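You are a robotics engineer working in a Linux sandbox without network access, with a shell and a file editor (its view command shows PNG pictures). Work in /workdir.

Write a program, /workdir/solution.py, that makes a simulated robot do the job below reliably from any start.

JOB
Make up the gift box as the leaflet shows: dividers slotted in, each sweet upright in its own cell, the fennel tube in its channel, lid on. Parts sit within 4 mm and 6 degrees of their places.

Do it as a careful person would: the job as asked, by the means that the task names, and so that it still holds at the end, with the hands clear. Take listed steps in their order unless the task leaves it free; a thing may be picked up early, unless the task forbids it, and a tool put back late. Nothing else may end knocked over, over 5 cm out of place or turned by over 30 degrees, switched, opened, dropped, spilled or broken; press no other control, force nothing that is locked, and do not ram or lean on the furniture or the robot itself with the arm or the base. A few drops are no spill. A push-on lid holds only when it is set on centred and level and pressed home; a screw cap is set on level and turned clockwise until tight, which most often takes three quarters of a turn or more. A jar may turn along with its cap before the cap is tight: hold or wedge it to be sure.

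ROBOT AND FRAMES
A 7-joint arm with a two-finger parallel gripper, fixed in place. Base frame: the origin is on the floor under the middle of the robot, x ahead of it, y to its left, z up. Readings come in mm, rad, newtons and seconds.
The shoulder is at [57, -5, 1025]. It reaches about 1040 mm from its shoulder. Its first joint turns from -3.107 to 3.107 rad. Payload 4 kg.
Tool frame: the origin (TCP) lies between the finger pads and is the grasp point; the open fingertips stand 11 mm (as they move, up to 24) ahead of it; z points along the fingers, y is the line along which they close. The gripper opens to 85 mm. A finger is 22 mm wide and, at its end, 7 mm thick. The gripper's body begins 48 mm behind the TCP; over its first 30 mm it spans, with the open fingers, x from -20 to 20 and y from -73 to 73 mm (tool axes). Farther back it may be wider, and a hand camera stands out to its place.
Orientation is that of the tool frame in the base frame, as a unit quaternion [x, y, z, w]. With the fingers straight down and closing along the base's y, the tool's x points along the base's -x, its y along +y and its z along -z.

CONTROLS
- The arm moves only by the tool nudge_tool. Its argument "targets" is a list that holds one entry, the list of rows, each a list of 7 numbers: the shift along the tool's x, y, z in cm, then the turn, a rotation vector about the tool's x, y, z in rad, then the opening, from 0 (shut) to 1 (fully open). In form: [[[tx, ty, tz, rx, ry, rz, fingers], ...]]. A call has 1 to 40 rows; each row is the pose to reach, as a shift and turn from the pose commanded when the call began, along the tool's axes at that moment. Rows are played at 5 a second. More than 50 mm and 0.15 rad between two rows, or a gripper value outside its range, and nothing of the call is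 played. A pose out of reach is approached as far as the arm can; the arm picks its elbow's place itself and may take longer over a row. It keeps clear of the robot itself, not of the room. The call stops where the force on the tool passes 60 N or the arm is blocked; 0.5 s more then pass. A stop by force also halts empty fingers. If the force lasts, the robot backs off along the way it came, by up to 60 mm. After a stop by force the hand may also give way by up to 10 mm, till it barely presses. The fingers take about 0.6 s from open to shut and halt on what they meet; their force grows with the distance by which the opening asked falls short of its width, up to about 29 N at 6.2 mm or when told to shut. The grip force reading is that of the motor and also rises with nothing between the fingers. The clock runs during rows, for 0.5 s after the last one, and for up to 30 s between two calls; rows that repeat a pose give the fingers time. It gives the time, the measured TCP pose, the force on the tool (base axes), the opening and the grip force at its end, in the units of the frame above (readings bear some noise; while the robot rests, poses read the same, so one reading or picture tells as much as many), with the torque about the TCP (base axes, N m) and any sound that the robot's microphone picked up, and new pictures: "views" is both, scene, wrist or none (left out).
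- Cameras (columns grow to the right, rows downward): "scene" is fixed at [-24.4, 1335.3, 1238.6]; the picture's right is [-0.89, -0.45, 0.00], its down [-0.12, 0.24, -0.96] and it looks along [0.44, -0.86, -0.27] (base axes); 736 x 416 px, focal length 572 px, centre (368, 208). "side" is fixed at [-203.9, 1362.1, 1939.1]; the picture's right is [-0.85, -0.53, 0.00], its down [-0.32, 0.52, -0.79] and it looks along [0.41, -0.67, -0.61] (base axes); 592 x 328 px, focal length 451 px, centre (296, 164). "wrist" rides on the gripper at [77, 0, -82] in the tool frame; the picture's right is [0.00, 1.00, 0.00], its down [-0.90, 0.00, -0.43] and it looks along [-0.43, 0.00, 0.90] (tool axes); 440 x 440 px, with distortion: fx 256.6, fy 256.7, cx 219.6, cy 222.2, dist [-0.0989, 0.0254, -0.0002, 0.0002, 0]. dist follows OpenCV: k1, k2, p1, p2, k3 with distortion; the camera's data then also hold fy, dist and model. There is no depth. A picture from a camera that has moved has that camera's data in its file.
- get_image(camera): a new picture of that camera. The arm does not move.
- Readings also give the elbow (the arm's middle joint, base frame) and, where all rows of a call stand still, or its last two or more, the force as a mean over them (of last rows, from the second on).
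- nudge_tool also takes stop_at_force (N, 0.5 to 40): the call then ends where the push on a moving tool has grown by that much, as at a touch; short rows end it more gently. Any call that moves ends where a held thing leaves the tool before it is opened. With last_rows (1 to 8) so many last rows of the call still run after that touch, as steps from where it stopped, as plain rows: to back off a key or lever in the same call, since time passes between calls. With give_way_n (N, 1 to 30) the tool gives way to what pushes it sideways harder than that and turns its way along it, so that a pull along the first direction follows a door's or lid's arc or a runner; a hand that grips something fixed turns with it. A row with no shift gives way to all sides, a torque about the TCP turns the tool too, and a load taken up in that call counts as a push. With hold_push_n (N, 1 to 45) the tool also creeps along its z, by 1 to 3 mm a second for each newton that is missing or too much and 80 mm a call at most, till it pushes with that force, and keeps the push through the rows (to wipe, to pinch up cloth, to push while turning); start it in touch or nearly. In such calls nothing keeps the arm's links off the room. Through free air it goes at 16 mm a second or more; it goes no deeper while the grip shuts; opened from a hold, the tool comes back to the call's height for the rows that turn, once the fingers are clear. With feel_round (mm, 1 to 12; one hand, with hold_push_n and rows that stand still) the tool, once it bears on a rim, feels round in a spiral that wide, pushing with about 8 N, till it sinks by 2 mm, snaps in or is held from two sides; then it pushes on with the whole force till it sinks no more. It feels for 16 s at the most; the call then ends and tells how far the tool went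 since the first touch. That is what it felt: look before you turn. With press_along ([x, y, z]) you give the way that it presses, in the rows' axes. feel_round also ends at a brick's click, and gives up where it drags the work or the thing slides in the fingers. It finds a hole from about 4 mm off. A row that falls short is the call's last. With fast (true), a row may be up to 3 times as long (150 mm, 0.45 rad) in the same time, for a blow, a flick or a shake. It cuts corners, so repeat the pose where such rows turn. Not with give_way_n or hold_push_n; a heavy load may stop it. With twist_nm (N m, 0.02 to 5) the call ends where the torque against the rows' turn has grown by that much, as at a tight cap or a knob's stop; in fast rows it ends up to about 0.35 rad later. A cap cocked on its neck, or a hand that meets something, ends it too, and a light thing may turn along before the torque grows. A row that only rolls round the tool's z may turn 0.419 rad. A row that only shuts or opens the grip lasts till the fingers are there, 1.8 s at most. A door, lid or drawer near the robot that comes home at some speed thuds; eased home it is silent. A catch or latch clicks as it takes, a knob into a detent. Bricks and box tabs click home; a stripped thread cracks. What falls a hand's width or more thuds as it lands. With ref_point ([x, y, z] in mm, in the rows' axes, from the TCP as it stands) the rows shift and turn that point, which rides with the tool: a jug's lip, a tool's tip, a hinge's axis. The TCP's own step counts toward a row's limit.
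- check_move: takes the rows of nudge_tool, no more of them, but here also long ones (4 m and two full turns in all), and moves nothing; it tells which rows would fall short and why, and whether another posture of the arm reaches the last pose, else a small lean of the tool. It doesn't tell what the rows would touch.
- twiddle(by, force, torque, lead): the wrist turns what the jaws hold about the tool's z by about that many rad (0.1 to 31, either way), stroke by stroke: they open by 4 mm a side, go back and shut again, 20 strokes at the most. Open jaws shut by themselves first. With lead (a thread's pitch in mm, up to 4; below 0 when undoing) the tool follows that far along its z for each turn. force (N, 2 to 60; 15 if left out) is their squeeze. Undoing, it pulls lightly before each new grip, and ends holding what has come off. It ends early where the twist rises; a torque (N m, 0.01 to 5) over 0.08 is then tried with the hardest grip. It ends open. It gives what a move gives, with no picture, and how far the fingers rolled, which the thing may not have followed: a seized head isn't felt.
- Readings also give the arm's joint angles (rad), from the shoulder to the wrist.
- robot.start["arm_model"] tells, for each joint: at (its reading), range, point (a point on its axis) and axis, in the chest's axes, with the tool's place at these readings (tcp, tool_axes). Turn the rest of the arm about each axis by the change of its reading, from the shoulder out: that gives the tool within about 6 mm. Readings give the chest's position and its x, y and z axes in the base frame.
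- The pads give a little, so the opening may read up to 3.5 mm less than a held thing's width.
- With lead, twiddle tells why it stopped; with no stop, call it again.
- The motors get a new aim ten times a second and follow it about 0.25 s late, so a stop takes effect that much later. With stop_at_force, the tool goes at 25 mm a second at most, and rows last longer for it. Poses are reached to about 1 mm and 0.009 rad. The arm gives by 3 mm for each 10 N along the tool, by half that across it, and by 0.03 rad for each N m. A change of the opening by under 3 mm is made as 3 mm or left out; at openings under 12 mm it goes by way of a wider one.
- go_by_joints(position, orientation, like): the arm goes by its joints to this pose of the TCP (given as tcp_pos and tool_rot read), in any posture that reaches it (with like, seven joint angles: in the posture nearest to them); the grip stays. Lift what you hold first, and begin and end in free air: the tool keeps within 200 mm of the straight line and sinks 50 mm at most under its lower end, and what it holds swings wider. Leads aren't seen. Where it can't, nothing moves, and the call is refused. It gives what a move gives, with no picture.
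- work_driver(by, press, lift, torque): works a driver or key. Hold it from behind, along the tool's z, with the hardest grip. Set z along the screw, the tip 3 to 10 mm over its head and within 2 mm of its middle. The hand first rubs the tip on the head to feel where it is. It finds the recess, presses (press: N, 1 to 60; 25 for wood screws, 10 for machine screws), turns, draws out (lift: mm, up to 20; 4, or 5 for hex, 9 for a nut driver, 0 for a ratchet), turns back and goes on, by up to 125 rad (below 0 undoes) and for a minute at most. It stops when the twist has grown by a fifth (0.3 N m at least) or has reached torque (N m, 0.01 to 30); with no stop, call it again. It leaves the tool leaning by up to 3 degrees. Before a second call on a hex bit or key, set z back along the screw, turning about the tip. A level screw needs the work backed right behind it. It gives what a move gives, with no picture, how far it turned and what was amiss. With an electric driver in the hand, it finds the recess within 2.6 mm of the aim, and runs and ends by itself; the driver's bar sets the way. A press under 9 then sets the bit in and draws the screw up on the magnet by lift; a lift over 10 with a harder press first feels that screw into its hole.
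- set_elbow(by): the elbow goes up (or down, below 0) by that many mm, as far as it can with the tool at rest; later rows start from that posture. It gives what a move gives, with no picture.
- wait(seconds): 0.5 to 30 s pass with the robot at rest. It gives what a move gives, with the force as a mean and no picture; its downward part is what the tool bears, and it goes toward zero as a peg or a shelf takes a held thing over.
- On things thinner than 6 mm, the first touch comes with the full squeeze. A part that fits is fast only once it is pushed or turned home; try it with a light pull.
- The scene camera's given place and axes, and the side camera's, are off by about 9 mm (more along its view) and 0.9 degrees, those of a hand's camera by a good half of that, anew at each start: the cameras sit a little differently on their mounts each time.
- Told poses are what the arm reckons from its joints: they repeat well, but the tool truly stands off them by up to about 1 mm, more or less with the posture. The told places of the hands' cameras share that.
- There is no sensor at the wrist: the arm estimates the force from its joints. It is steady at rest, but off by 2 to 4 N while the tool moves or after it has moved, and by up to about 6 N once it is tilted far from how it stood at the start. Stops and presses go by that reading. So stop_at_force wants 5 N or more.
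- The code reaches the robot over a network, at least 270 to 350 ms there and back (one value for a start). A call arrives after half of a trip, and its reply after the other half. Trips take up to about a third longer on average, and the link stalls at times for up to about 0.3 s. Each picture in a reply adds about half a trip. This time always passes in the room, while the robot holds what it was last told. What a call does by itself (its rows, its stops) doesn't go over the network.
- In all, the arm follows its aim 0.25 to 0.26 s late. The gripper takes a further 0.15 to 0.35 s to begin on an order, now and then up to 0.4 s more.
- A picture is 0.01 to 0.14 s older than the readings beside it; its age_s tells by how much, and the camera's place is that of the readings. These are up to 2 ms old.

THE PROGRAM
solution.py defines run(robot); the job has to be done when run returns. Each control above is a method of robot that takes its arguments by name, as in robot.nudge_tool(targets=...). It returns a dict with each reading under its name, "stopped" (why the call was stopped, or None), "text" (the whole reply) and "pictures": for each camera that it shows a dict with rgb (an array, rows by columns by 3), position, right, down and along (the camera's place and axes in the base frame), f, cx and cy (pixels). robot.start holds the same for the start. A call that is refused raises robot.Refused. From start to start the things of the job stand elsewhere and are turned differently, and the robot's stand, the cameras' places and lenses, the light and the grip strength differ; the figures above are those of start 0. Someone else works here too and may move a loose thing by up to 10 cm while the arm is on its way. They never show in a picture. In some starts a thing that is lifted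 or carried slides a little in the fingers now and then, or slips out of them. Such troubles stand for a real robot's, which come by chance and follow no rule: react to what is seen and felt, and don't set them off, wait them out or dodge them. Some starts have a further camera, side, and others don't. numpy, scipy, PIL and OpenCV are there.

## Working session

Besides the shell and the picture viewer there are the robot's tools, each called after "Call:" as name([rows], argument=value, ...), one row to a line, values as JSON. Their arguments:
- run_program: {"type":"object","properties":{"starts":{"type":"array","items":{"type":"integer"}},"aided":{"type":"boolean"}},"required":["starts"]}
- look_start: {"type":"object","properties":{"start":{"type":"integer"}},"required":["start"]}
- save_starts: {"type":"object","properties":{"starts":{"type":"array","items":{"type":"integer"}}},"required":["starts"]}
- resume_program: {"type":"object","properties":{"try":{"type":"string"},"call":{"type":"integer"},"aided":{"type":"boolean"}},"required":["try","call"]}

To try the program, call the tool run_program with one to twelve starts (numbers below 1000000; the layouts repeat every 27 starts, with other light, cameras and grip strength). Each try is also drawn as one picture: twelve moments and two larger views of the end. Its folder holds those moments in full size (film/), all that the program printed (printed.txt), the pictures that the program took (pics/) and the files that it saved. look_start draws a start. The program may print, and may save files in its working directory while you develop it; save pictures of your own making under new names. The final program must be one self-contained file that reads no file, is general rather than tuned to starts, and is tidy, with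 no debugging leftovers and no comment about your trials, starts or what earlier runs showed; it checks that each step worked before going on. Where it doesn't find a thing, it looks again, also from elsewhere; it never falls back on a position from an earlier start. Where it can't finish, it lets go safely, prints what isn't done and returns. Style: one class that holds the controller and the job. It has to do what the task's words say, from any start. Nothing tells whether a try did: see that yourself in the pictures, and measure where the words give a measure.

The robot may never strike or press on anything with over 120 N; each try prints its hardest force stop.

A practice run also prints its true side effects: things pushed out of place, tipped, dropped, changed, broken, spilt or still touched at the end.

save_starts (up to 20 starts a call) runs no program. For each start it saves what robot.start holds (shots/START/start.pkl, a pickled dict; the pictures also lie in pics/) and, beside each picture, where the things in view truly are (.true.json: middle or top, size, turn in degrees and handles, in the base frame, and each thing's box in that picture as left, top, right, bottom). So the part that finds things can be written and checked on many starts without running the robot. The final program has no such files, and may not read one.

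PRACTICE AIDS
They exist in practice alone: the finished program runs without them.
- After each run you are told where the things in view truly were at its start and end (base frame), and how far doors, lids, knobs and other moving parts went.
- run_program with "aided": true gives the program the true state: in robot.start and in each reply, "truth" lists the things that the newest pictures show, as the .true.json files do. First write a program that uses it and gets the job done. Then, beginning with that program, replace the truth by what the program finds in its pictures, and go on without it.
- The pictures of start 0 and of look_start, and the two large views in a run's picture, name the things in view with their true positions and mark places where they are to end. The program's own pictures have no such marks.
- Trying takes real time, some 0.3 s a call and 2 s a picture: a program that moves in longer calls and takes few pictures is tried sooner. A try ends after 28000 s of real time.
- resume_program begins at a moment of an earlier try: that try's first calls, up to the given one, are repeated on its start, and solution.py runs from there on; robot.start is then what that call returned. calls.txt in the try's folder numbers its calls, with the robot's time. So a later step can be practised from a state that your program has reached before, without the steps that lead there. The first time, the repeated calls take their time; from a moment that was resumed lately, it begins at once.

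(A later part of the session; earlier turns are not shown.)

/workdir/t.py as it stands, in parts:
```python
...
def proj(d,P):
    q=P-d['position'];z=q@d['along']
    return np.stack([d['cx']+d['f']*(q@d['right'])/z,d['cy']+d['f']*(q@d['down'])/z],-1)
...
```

View /workdir/v/a.png

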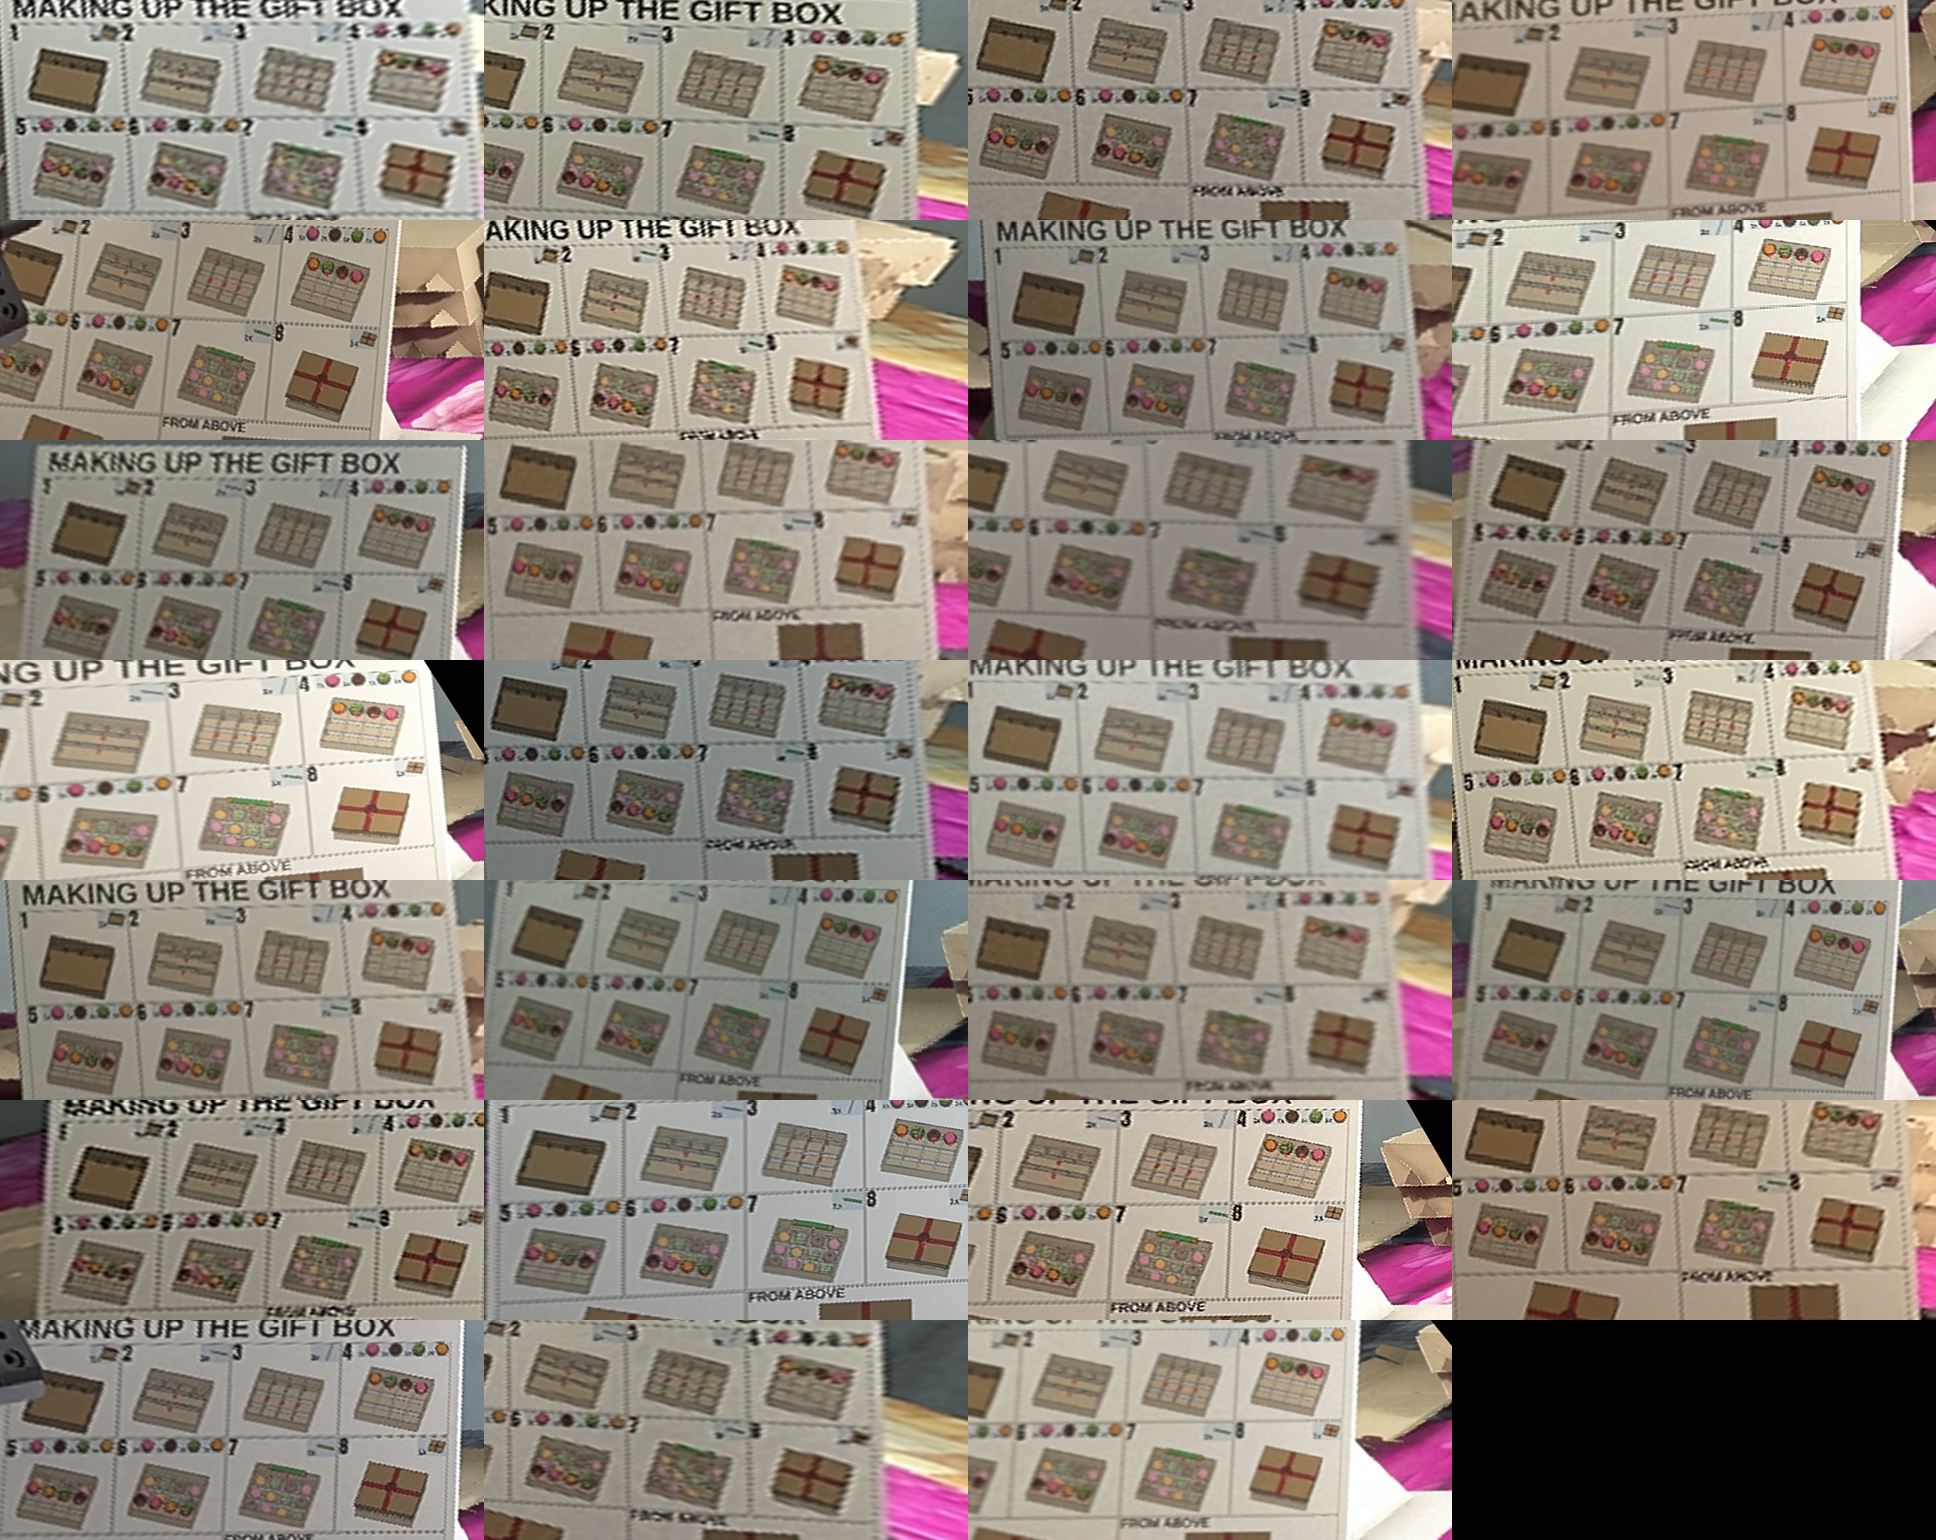

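```bash
cd /workdir; cat > dev.py <<'E'
import numpy as np, pickle, cv2
from scipy.spatial.transform import Rotation as Rot
def Rz(a): return Rot.from_euler('z',a,degrees=True).as_matrix()
def orient(phi,pitch=0.,roll=0.):
    # phi: direction of tool x; pitch>0 turns the fingers toward tool x
    return Rz(phi)@np.diag([1.,-1,-1])@Rot.from_euler('y',pitch,degrees=True).as_matrix()@Rot.from_euler('x',roll,degrees=True).as_matrix()
def az(p): return np.degrees(np.arctan2(p[1],p[0]-60))
def wrap(a): return (a+180)%360-180
class A:
    def __init__(s,r):
        s.r=r; s.take(r.start); s.sync(); s.g=min(1,r.start['gripper_width']/85); s.log=[]; s.v=True
    def sync(s): s.cp=s.p.copy(); s.cR=s.R.copy()
    def take(s,o):
        s.o=o; s.p=np.array(o['tcp_pos'],float); s.R=Rot.from_quat(o['tool_rot']).as_matrix(); s.q=np.array(o['joint angles'])
    def split(s,R):
        z=R[:,2]; ax=np.cross([0,0,-1.],z); n=np.linalg.norm(ax)
        t=ax/n*np.arcsin(min(1,n)) if n>1e-9 else ax
        x=Rot.from_rotvec(-t).apply(R[:,0])
        return np.degrees(np.arctan2(x[1],x[0])),t
    def go(s,p,R=None,g=None,step=40,views='none',hold=1,tag='',**k):
        p=np.array(p,float)
        if R is None: R=s.cR
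        if g is not None: s.g=g
        f0,t0=s.split(s.cR); f1,t1=s.split(R)
        ref=az(s.cp)+np.degrees(s.q[6]); f0=ref+wrap(f0-ref); f1=az(p)+wrap(f1-az(p))
        n=int(max(1,np.ceil(np.linalg.norm(p-s.cp)/step),np.ceil((abs(np.radians(f1-f0))+np.linalg.norm(t1-t0))/.14)))
        P=[(s.cp+(p-s.cp)*i/n,Rot.from_rotvec(t0+(t1-t0)*i/n).as_matrix()@orient(f0+(f1-f0)*i/n)) for i in range(1,n+1)]
        P+=[P[-1]]*hold
        while P:
            Q,P=P[:40],P[40:]
            rows=[[*map(float,s.cR.T@(a-s.cp)/10),*map(float,Rot.from_matrix(s.cR.T@b).as_rotvec()),float(s.g)] for a,b in Q]
            o=s.r.nudge_tool(targets=[rows],views=views if not P else 'none',**k)
            s.take(o); s.cp,s.cR=Q[-1]
            if o['stopped']: break
        if s.v: print(tag,'go',np.round(p,1),'err',np.round(s.p-s.cp,2),np.round(Rot.from_matrix(s.R@R.T).as_rotvec(),3),o['stopped'],o['time'],o['ft_force'],'w',o['gripper_width'],o['finger_force'],o['joint angles'],[v for k,v in o.items() if 'sound' in k or 'hear' in k])
        if o['stopped'] or np.linalg.norm(s.p-s.cp)>6: s.sync()
        if views!='none': o['tag']=tag; s.log.append(o)
        return o
    def look(s,at,phi,dist,pitch=0,tag='',g=None):
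        R=orient(phi,pitch); al=R@np.array([-.43,0,.903])
        s.go(np.array(at,float)-al*dist-R@np.array([77,0,-82.]),R,views='wrist',tag=tag,g=g,hold=2)
    def save(s): pickle.dump(s.log,open('log.pkl','wb'))
E
cat > main.py <<'E'
def run(robot):
    a=A(robot)
    a.go([520,78,1000],orient(-90),views='wrist')
    a.go([600,78,880],orient(-90),views='wrist')
    robot.wait(seconds=3)
    o=a.go([600,78,880],orient(-90),views='wrist')
    T=o['truth']; b=T[0]; c=np.array(b['centre']); y=b['yaw']
    for d in (-90,0,90):
        a.look(c,y+d,230,tag='box')
    for d in (90,0,-90):
        a.look(c-Rz(y+d)@[65,0,0],y+d,165,tag='boxc')
    a.look(c+Rz(y)@[0,55,0],y+90,170,pitch=25,tag='boxc')
    a.look(c+Rz(y)@[0,0,0],y+90,230,pitch=25,tag='boxc')
    a.go(a.cp+[0,0,60])
    c=np.array(T[3]['centre'])
    a.look(c,90,230,tag='div')
    a.look(c+[0,50,0],90,180,pitch=-25,tag='div')
    a.go(a.cp+[0,0,60])
    a.look(c-[0,50,0],-90,180,pitch=-25,tag='div')
    a.look(c,-90,180,tag='div')
    a.go(a.cp+[0,0,60])
    c=np.array(T[6]['centre'])
    a.look(c,-90,260,tag='lid')
    a.look(c+[0,0,10],-90,170,pitch=-25,tag='lid')
    a.go([550,250,950],orient(-90))
    a.go([580,-160,950],orient(-90))
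    a.look([590,-165,780],-90,260,tag='tray')
    a.look([640,-165,780],-90,170,tag='tray')
    a.look([560,-165,780],-90,170,pitch=-25,tag='tray')
    a.go([580,-160,950],orient(-90))
    for g in (.5,.2,0): a.go(a.cp,g=g,hold=5,views='wrist')
    a.save()
E
cat dev.py main.py > solution.py
```

```text
(no output)
```

Call:
run_program(starts=[6], aided=true)

```text
start 6: the program ran to its end; ended at 85 s after 30 calls; force stops 0; side effects: none; picture: runs/004_start6/film.png
truly, at the start (base frame, mm): open gift box middle [602.0, 78.0, 777.0], turned 5.0 degrees; long divider middle [614.0, 358.0, 778.0], turned 2.0 degrees; long divider middle [615.0, 333.0, 778.0], turned 2.0 degrees; short divider middle [616.0, 308.0, 778.0], turned 2.0 degrees; short divider middle [617.0, 283.0, 778.0], turned 2.0 degrees; short divider middle [618.0, 258.0, 778.0], turned 2.0 degrees; gift box lid middle [608.0, 481.0, 786.0], turned -88.0 degrees; orange laddu middle [502.0, -92.0, 778.0], turned -96.0 degrees; orange laddu middle [495.0, -156.0, 778.0], turned -96.0 degrees; orange laddu middle [488.0, -219.0, 778.0], turned -96.0 degrees; pistachio barfi middle [553.0, -98.0, 778.0], turned -96.0 degrees; pistachio barfi middle [547.0, -161.0, 778.0], turned -96.0 degrees; pistachio barfi middle [540.0, -225.0, 778.0], turned -96.0 degrees; brown peda middle [605.0, -103.0, 778.0], turned -96.0 degrees; brown peda middle [598.0, -167.0, 778.0], turned -96.0 degrees; brown peda middle [591.0, -230.0, 778.0], turned -96.0 degrees
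truly, at the end (base frame, mm): open gift box middle [602.0, 78.0, 777.0], turned 5.0 degrees; long divider middle [614.0, 358.0, 778.0], turned 2.0 degrees; long divider middle [615.0, 333.0, 778.0], turned 2.0 degrees; short divider middle [616.0, 308.0, 778.0], turned 2.0 degrees; short divider middle [617.0, 283.0, 778.0], turned 2.0 degrees; short divider middle [618.0, 258.0, 778.0], turned 2.0 degrees; gift box lid middle [608.0, 481.0, 786.0], turned -88.0 degrees; orange laddu middle [502.0, -92.0, 778.0], turned -96.0 degrees; orange laddu middle [495.0, -156.0, 778.0], turned -96.0 degrees; orange laddu middle [488.0, -219.0, 778.0], turned -96.0 degrees; pistachio barfi middle [553.0, -98.0, 778.0], turned -96.0 degrees; pistachio barfi middle [547.0, -161.0, 778.0], turned -96.0 degrees; pistachio barfi middle [540.0, -225.0, 778.0], turned -96.0 degrees; brown peda middle [605.0, -103.0, 778.0], turned -96.0 degrees; brown peda middle [598.0, -167.0, 778.0], turned -96.0 degrees; brown peda middle [591.0, -230.0, 778.0], turned -96.0 degrees
, 1.92, 0.935] []
 go [616.4 371.9 928.4] err [ -2.4  -1.3 -40.6] [ 0.003 -0.002  0.003] None 47.4 [0.4, 1.2, -3.7] w 85.0 0.1 [0.688, 1.353, -0.49, 0.019, 0.726, 1.944, 0.946] []
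div go [616.  223.6 850.8] err [0.   0.1  0.78] [ 0.001 -0.006 -0.006] None 54.3 [-1.0, 1.3, -0.5] w 85.0 0.1 [-0.01, 0.843, -0.323, 1.368, -0.243, 0.874, -1.623] []
div go [616.  307.6 858.5] err [ 0.3  -0.3  -0.24] [-0.003 -0.006 -0.008] None 56.6 [-0.8, 1.2, -0.8] w 85.0 0.0 [0.497, 0.937, -0.017, 0.979, 0.019, 1.223, -2.093] []
 go [616.  307.6 918.5] err [ 0.   -0.1   0.26] [-0.003 -0.006 -0.008] None 58.2 [0.9, 0.2, -1.4] w 85.0 0.1 [0.49, 0.888, -0.038, 0.883, 0.035, 1.368, -2.101] []
lid go [608.  446.2 938.8] err [-0.9  -6.6  -1.48] [-0.001 -0.007 -0.008] None 60.3 [-0.2, 0.2, -0.2] w 85.0 0.0 [0.677, 1.25, -0.003, 0.033, 0.009, 1.855, -2.255] []
lid go [608.  454.3 862.5] err [ 0.2   0.39 -0.16] [-0.002 -0.002  0.004] None 63.0 [-0.3, -0.7, -0.2] w 85.0 0.0 [0.438, 0.983, -0.23, 0.991, -0.215, 0.958, -2.007] []
 go [550. 250. 950.] err [ 1.2 -0.4 -0.3] [ 0.003 -0.003  0.003] None 65.4 [-0.7, -0.2, -0.8] w 85.0 0.0 [0.438, 0.646, -0.052, 1.257, 0.031, 1.237, -2.058] []
 go [ 580. -160.  950.] err [ 2.8 -0.1 -0.8] [0.003 0.    0.003] None 68.7 [-0.2, 1.2, -1.0] w 85.0 0.0 [-0.297, 0.637, 0.009, 1.271, -0.009, 1.234, -1.26] []
tray go [ 590.  -199.8  932.8] err [ 3.3  -0.5  -0.68] [ 0.003 -0.003  0.003] None 70.4 [0.4, 1.2, -0.9] w 85.0 0.1 [-0.354, 0.705, 0.017, 1.201, -0.016, 1.236, -1.194] []
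tray go [ 640.  -161.1  851.5] err [ 3.    0.8  -1.11] [ 0.003 -0.003  0.003] None 72.4 [-0.1, 0.9, -0.7] w 85.0 0.1 [-0.272, 0.869, 0.002, 1.15, -0.005, 1.122, -1.292] []
tray go [ 560.  -191.7  846.5] err [ 2.8   0.39 -0.76] [-0.002 -0.003  0.007] None 74.7 [-1.8, 0.6, 0.5] w 85.0 0.0 [-0.66, 0.906, -0.183, 1.213, -0.237, 1.267, -0.934] []
 go [ 580. -160.  950.] err [ 2.9  0.  -0.4] [ 0.    -0.003 -0.   ] None 76.7 [-0.2, -0.3, -1.9] w 85.0 0.1 [-0.319, 0.635, -0.037, 1.274, 0.024, 1.229, -1.29] []
 go [ 580. -160.  950.] err [ 2.9 -0.1 -0.7] [ 0.    -0.003 -0.   ] None 79.4 [-0.3, -0.4, -2.2] w 42.0 0.0 [-0.321, 0.637, -0.038, 1.272, 0.023, 1.23, -1.288] []
 go [ 580. -160.  950.] err [ 2.9 -0.1 -0.7] [ 0.    -0.003 -0.   ] None 82.0 [-0.4, -0.3, -2.2] w 17.1 0.1 [-0.321, 0.637, -0.038, 1.272, 0.023, 1.23, -1.288] []
 go [ 580. -160.  950.] err [ 2.9 -0.1 -0.7] [ 0.    -0.003 -0.   ] None 84.7 [-0.2, -0.4, -2.1] w 0.0 18.8 [-0.321, 0.637, -0.038, 1.274, 0.023, 1.23, -1.288] []
```

```bash
cd /workdir; cat > mont.py <<'E'
import pickle,cv2,numpy as np,sys
def mont(ims,cols,sc,fn='v/a.png'):
    ims=list(ims)
    while len(ims)%cols: ims.append(ims[0]*0)
    m=np.vstack([np.hstack(ims[i:i+cols]) for i in range(0,len(ims),cols)])
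    cv2.imwrite(fn,cv2.resize(m,None,fx=sc,fy=sc,interpolation=cv2.INTER_CUBIC if sc>=1 else cv2.INTER_AREA)[:,:,::-1])
if __name__=='__main__':
    L=pickle.load(open(sys.argv[1]+'/log.pkl','rb'))
    idx=eval(sys.argv[2]); mont([L[i]['pictures']['wrist']['rgb'] for i in idx],int(sys.argv[3]),float(sys.argv[4]),sys.argv[5] if len(sys.argv)>5 else 'v/a.png')
E
python3 mont.py runs/004_start6 "[3,4,6,8,9,10]" 3 1.4; head -14 runs/004_start6/printed.txt | cut -c1-200
```

```text
 go [ 520.   78. 1000.] err [0.1 0.8 0. ] [-0.001  0.004 -0.001] None 3.3 [-1.2, 0.7, -2.1] w 85.0 0.0 [0.202, 0.415, 0.051, 1.482, -0.019, 1.25, -1.721] []
 go [600.  78. 880.] err [ 0.7  0.2 -0.3] [-0.001  0.004 -0.001] None 5.4 [0.0, 1.8, -0.3] w 85.0 0.0 [0.161, 0.709, 0.035, 1.379, -0.024, 1.059, -1.696] []
 go [600.  78. 880.] err [0.6 0.  0.2] [-0.001  0.001 -0.001] None 10.7 [0.4, 1.4, -0.3] w 85.0 0.1 [0.161, 0.707, 0.035, 1.381, -0.024, 1.058, -1.696] []
box go [603.9  56.2 902.7] err [-0.01  0.22  0.01] [ 0.001 -0.001 -0.001] None 12.3 [-0.8, 1.1, 0.2] w 85.0 0.1 [0.106, 0.679, 0.012, 1.353, -0.01, 1.108, -1.576] []
box go [623.8  79.9 902.7] err [ 0.28  0.59 -0.19] [-0.004 -0.     0.001] None 16.2 [0.0, 0.2, -1.3] w 85.0 0.1 [-0.047, 0.768, -0.37, 1.237, 0.279, 1.185, -0.246] []
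box go [600.1  99.8 902.7] err [0.21 0.58 0.31] [-0.003 -0.003  0.   ] None 20.0 [-0.2, -0.2, -1.2] w 85.0 0.2 [-0.197, 0.81, -0.747, 1.323, 0.557, 1.216, 1.075] []
boxc go [608.2   7.2 844. ] err [-0.39 -0.02  0.11] [ 0.001 -0.001 -0.001] None 22.1 [-0.5, -0.3, -0.6] w 85.0 0.1 [-0.374, 0.887, -0.738, 1.4, 0.627, 1.094, 1.19] []
boxc go [531.2  71.8 844. ] err [ 0.48 -0.01  0.4 ] [ 0.    -0.002  0.001] None 25.9 [-0.7, 1.1, -0.6] w 85.0 0.1 [-0.063, 0.653, -0.326, 1.682, 0.264, 0.848, -0.288] []
boxc go [595.8 148.8 844. ] err [0.19 0.62 0.3 ] [ 0.003 -0.003 -0.001] None 29.8 [-0.7, -0.1, -0.5] w 85.0 0.1 [0.326, 0.77, 0.103, 1.386, -0.087, 0.988, -1.688] []
boxc go [600.1  99.2 840.2] err [ 0.15 -0.26  0.34] [ 0.003  0.002 -0.004] None 36.4 [-0.9, 1.4, -2.1] w 85.0 0.1 [-0.534, 1.051, -0.981, 1.401, 0.436, 1.007, 1.311] []
boxc go [604.9  44.9 900.2] err [0.5  0.84 0.13] [ 0.003 -0.001 -0.005] None 38.5 [-2.0, 0.2, -0.9] w 85.0 0.2 [-0.621, 0.991, -1.028, 1.297, 0.387, 1.189, 1.395] []
 go [604.9  44.9 960.2] err [0.   0.44 0.23] [ 0.003 -0.001 -0.005] None 40.1 [0.0, 0.2, -1.5] w 85.0 0.1 [-0.621, 0.929, -1.077, 1.211, 0.358, 1.321, 1.377] []
div go [616.  329.9 903.7] err [-0.1   0.3   0.01] [0.    0.003 0.   ] None 43.0 [0.6, 0.8, -0.1] w 85.0 0.1 [0.305, 1.028, -0.714, 0.812, 0.597, 1.459, 0.768] []
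div go [616.  392.4 850.8] err [  0.4  -20.5   17.58] [ 0.148 -0.001  0.003] None 44.8 [-0.8, 1.3, -0.6] w 85.0 0.1 [0.686, 1.377, -0.496, 0.026, 0.728, 1.92, 0.935] []
```

View /workdir/v/a.png

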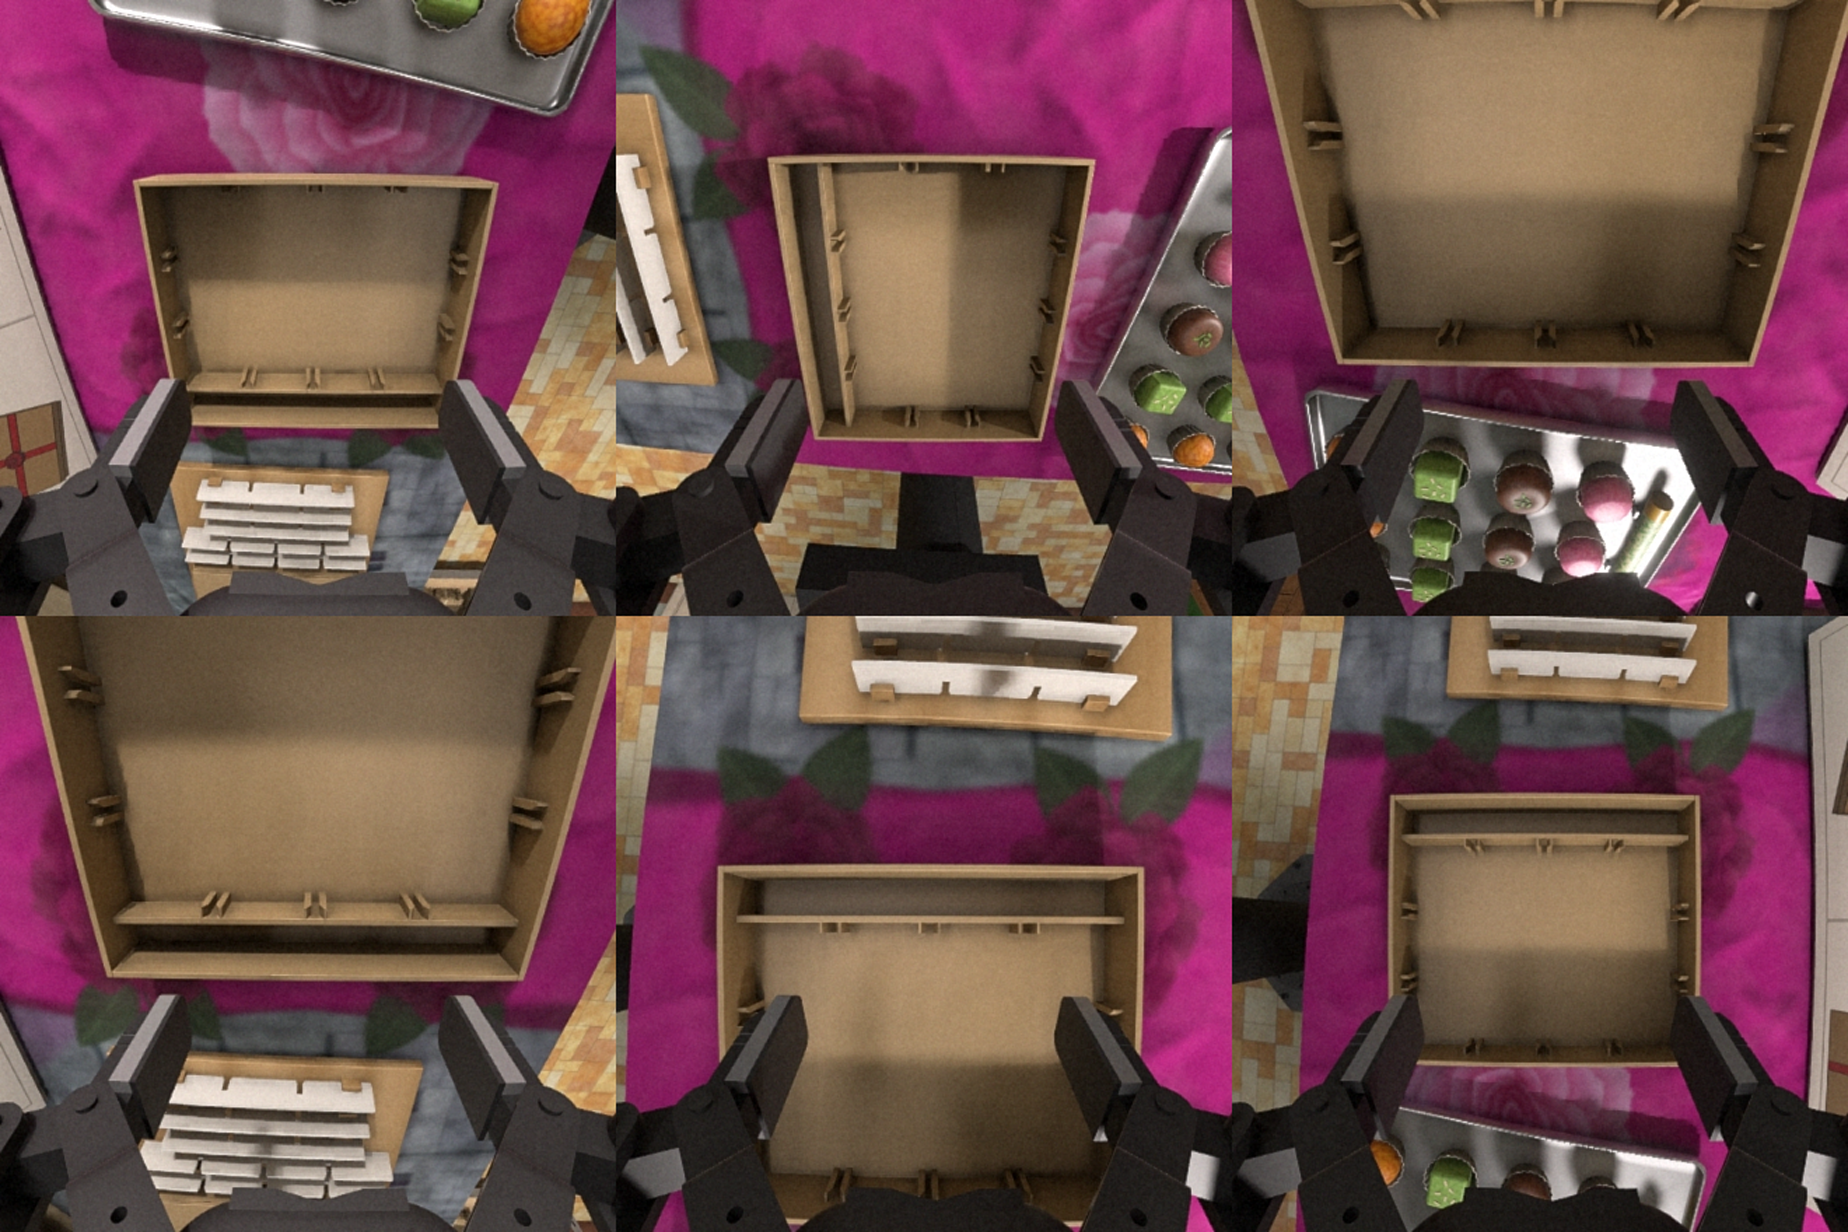

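```bash
cd /workdir; python3 mont.py runs/004_start6 "[12,13,14,16,18,19]" 3 1.4
```

```text
(no output)
```

View /workdir/v/a.png

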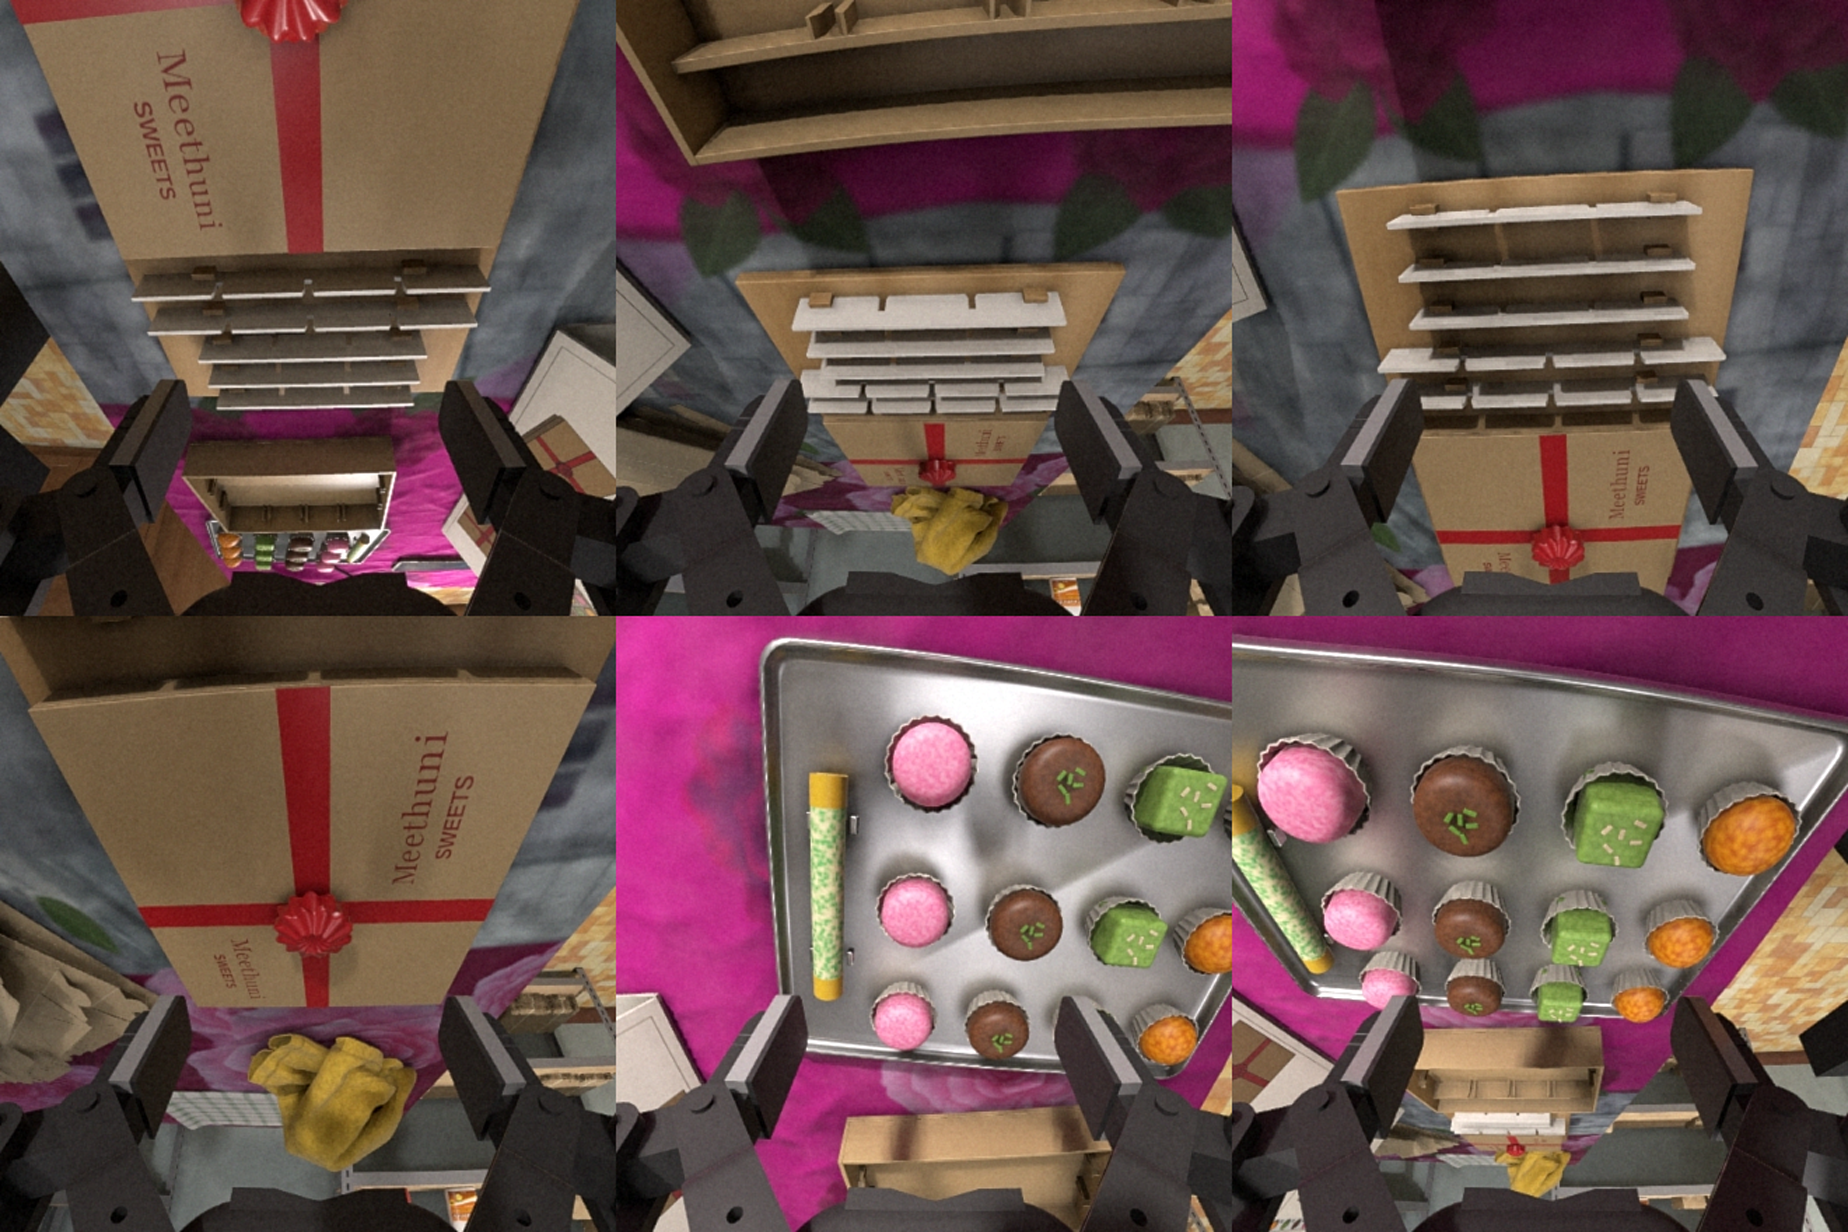

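```bash
cd /workdir; cat > cal.py <<'E'
import pickle,cv2,numpy as np,sys
from scipy.spatial.transform import Rotation as Rot
from scipy.optimize import least_squares
class Cam:
    def __init__(s,d,he=np.zeros(6)):
        s.d=d; R=np.array([d['right'],d['down'],d['along']]).T
        u,_,vt=np.linalg.svd(R); R=u@vt
        s.R0=R; s.p0=np.array(d['position'],float)
        s.R=R@Rot.from_rotvec(he[3:6]).as_matrix(); s.p=s.p0+R@he[:3]
        s.K=np.array([[d['f'],0,d['cx']],[0,d.get('fy',d['f']),d['cy']],[0,0,1]]); s.k=np.array(d.get('dist',np.zeros(5)),float)
        if len(he)>6: s.K[0,0]*=1+he[6]; s.K[1,1]*=1+he[6]
        if len(he)>7: s.K[0,2]+=he[7]; s.K[1,2]+=he[8]
    def proj(s,P):
        q=(np.asarray(P,float)-s.p)@s.R; x=q[...,0]/q[...,2]; y=q[...,1]/q[...,2]; r=x*x+y*y; k=s.k
        m=1+k[0]*r+k[1]*r*r
        return np.stack([s.K[0,2]+s.K[0,0]*(x*m+2*k[2]*x*y+k[3]*(r+2*x*x)),s.K[1,2]+s.K[1,1]*(y*m+k[2]*(r+2*y*y)+2*k[3]*x*y)],-1)
    def ray(s,uv):
        n=cv2.undistortPointsIter(np.array(uv,float).reshape(-1,1,2),s.K,s.k,None,None,(3,30,1e-9))[:,0]
        return np.c_[n,np.ones(len(n))]@s.R.T
    def hit(s,uv,z):
        r=s.ray(uv); return s.p+r*((z-s.p[2])/r[:,2])[:,None]
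    def rect(s,o,ex,ey,xr,yr,sc):
        a,b=np.meshgrid(np.arange(xr[0],xr[1],1/sc),np.arange(yr[1],yr[0],-1/sc))
        uv=s.proj(np.array(o,float)+a[...,None]*np.array(ex)+b[...,None]*np.array(ey)).astype(np.float32)
        return cv2.remap(s.d['rgb'],uv[...,0],uv[...,1],cv2.INTER_CUBIC)
def grid(im,xr,yr,sc,st=10):
    im=im.copy()
    for x in np.arange(np.ceil(xr[0]/st)*st,xr[1],st):
        u=int(round((x-xr[0])*sc)); im[::4,u]=(0,255,255); cv2.putText(im,'%d'%x,(u+1,10),0,.35,(255,255,0))
    for y in np.arange(np.ceil(yr[0]/st)*st+(st if yr[0]%st==0 else 0),yr[1],st):
        v=int(round((yr[1]-y)*sc)); im[v,::4]=(0,255,255); cv2.putText(im,'%d'%y,(1,v-1),0,.35,(255,255,0))
    return im
def calib(D,n=6):
    sift=cv2.SIFT_create(contrastThreshold=.015); F=[]
    for d in D:
        g=cv2.resize(cv2.cvtColor(d['rgb'],cv2.COLOR_RGB2GRAY),None,fx=2,fy=2,interpolation=cv2.INTER_CUBIC)
        m=np.ones(g.shape,np.uint8); m[530:,:290]=0; m[530:,610:]=0; m[800:]=0
        k,de=sift.detectAndCompute(g,m); F.append((np.array([p.pt for p in k])/2-.25-.125,de))
    M=[]; C=[Cam(d) for d in D]
    def epi(a,b,ua,ub):
        ra,rb=a.ray(ua),b.ray(ub); t=b.p-a.p
        na=np.cross(t,ra); nb=np.cross(t,rb)
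        e=(na*rb).sum(1); return 256*e/np.sqrt((na**2).sum(1)+(nb**2).sum(1))
    for i in range(len(D)):
        for j in range(i):
            if np.linalg.norm(C[i].p-C[j].p)<40: continue
            mm=[a for a,b in cv2.BFMatcher().knnMatch(F[i][1],F[j][1],2) if a.distance<.7*b.distance]
            if len(mm)<8: continue
            ua=F[i][0][[a.queryIdx for a in mm]]; ub=F[j][0][[a.trainIdx for a in mm]]
            ok=abs(epi(C[i],C[j],ua,ub))<12
            if ok.sum()>=8: M.append((i,j,ua[ok],ub[ok]))
    def res(he):
        C=[Cam(d,he) for d in D]
        return np.concatenate([epi(C[i],C[j],a,b) for i,j,a,b in M])
    he=np.zeros(n)
    for fs in (3,1,.4):
        r=least_squares(res,he,loss='cauchy',f_scale=fs,x_scale=[1,1,1,.004,.004,.004,.004,1,1][:n]); he=r.x
    print('he',he.round(4),'n',len(r.fun),'med',np.median(abs(r.fun)))
    return he
if __name__=='__main__':
    L=pickle.load(open(sys.argv[1]+'/log.pkl','rb')); D=[l['pictures']['wrist'] for l in L[:20]]
    he=calib(D); calib(D,7); calib(D,9)
    np.save(sys.argv[1].replace('runs/','he_')+'.npy',he)
E
time python3 cal.py runs/004_start6
```

```text
he [-1.4819 -0.8297 -1.7363 -0.0026 -0.0069 -0.0043] n 1983 med 0.39414122688635717
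he [-1.4818e+00 -8.2350e-01 -1.8550e+00 -2.6000e-03 -6.9000e-03 -4.3000e-03
  5.0000e-04] n 1983 med 0.392639360246427
he [-1.6051e+00 -9.7180e-01 -1.6966e+00 -1.2000e-03 -8.1000e-03 -4.0000e-03
  0.0000e+00 -4.4260e-01 -4.9310e-01] n 1983 med 0.38763055947869496
real	0m32.841s
user	0m56.317s
sys	0m1.165s
```

```bash
cd /workdir; cat > t.py <<'E'
from cal import *
from dev import Rz
L=pickle.load(open('runs/004_start6/log.pkl','rb')); he=np.load('he_004_start6.npy')
C=[Cam(l['pictures']['wrist'],he) for l in L]
R=Rz(5); o=np.array([602,78,0.])
ims=[]
for i,z in ((8,795),(6,795),(9,795)):
    xr=(-105,105); yr=(-95,95)
    if i==8: yr=(10,95)
    if i==6: yr=(-95,-10)
    if i==9: yr=(40,95)
    ims.append(grid(C[i].rect(o+[0,0,z],R[:,0],R[:,1],xr,yr,6),xr,yr,6))
cv2.imwrite('v/a.png',np.vstack(ims)[:,:,::-1])
E
python3 t.py
```

```text
(no output)
```

View /workdir/v/a.png

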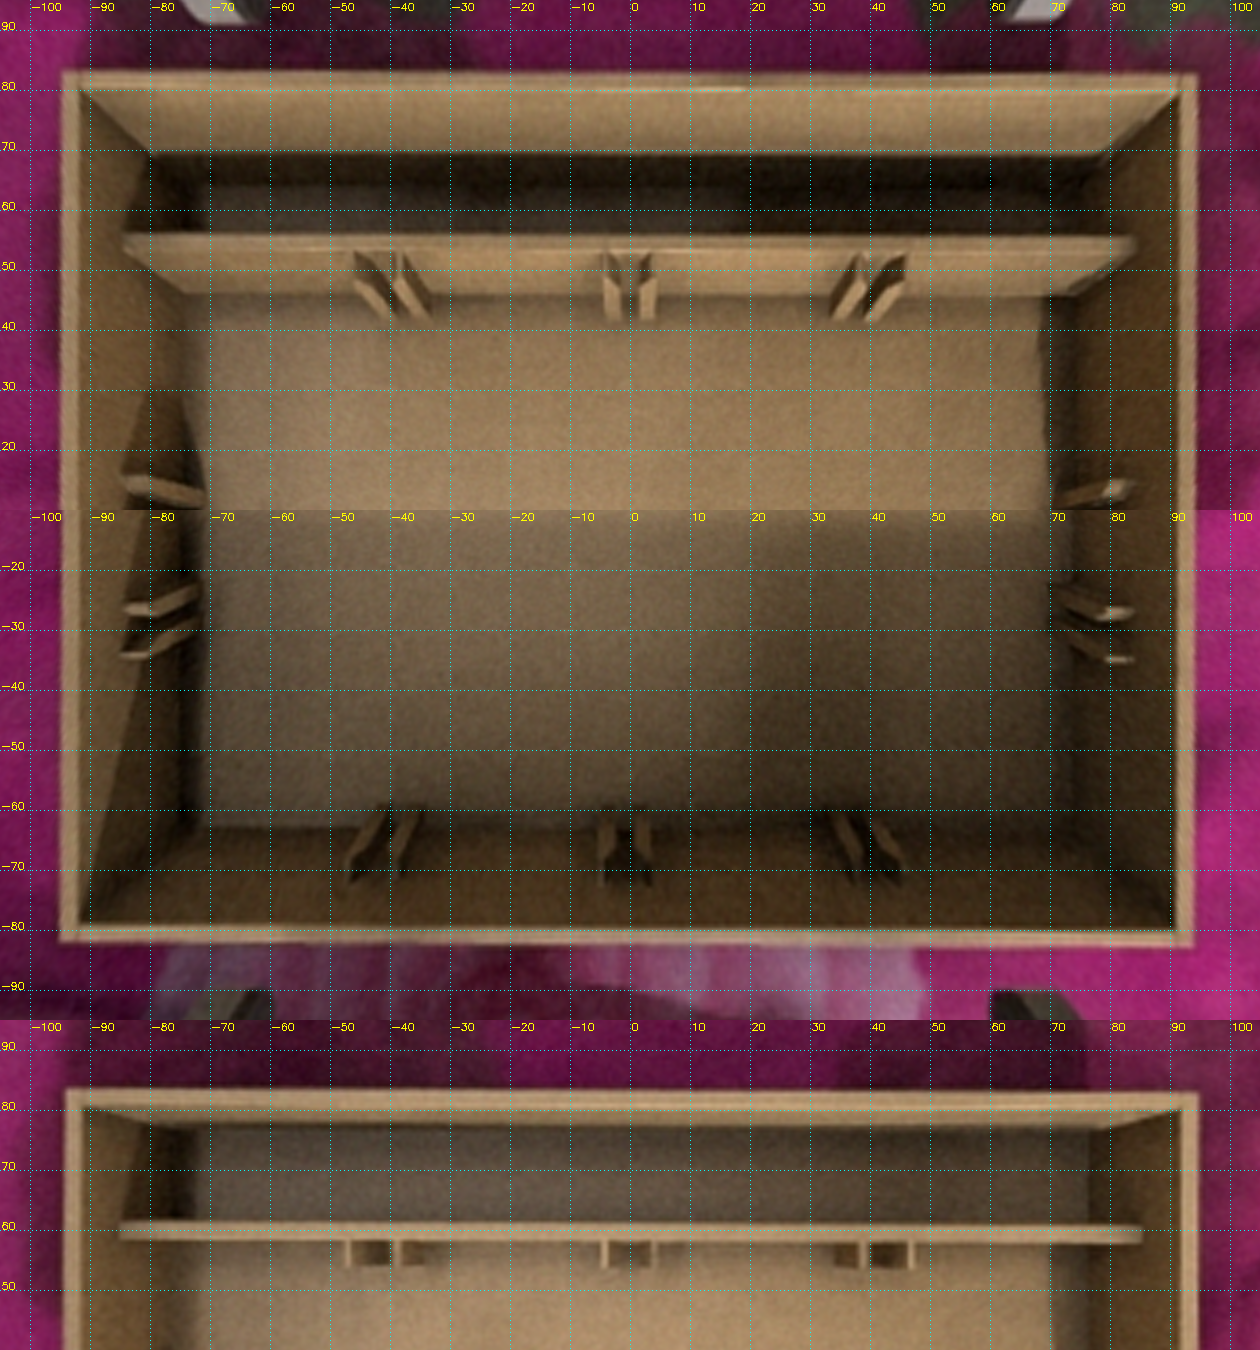

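```bash
cd /workdir; cat > t.py <<'E'
from cal import *
from dev import Rz
L=pickle.load(open('runs/004_start6/log.pkl','rb')); he=np.load('he_004_start6.npy')
C=[Cam(l['pictures']['wrist'],he) for l in L]
ims=[]
xr=(-100,100); yr=(-8,34)
R=Rz(2)
ims.append(grid(C[13].rect([618,258-1.5,768],R[:,0],[0,0,1],xr,yr,7),xr,yr,7))
ims.append(grid(C[12].rect([614,358+1.5,768],R[:,0],[0,0,1],xr,yr,7),xr,yr,7))
R=Rz(-6)
ims.append(grid(C[19].rect([547,-161,764],R[:,0],[0,0,1],(-75,125),(-15,45),7),(-75,125),(-15,45),7))
ims.append(grid(C[18].rect([591,-230,784],R[:,0],R[:,1],(-75,125),(-25,25),7),(-75,125),(-25,25),7))
ims.append(grid(C[18].rect([598,-167,772],R[:,1],-R[:,0],(-100,100),(-120,-75),7),(-100,100),(-120,-75),7))
cv2.imwrite('v/a.png',np.vstack(ims)[:,:,::-1])
E
python3 t.py
```

```text
(no output)
```

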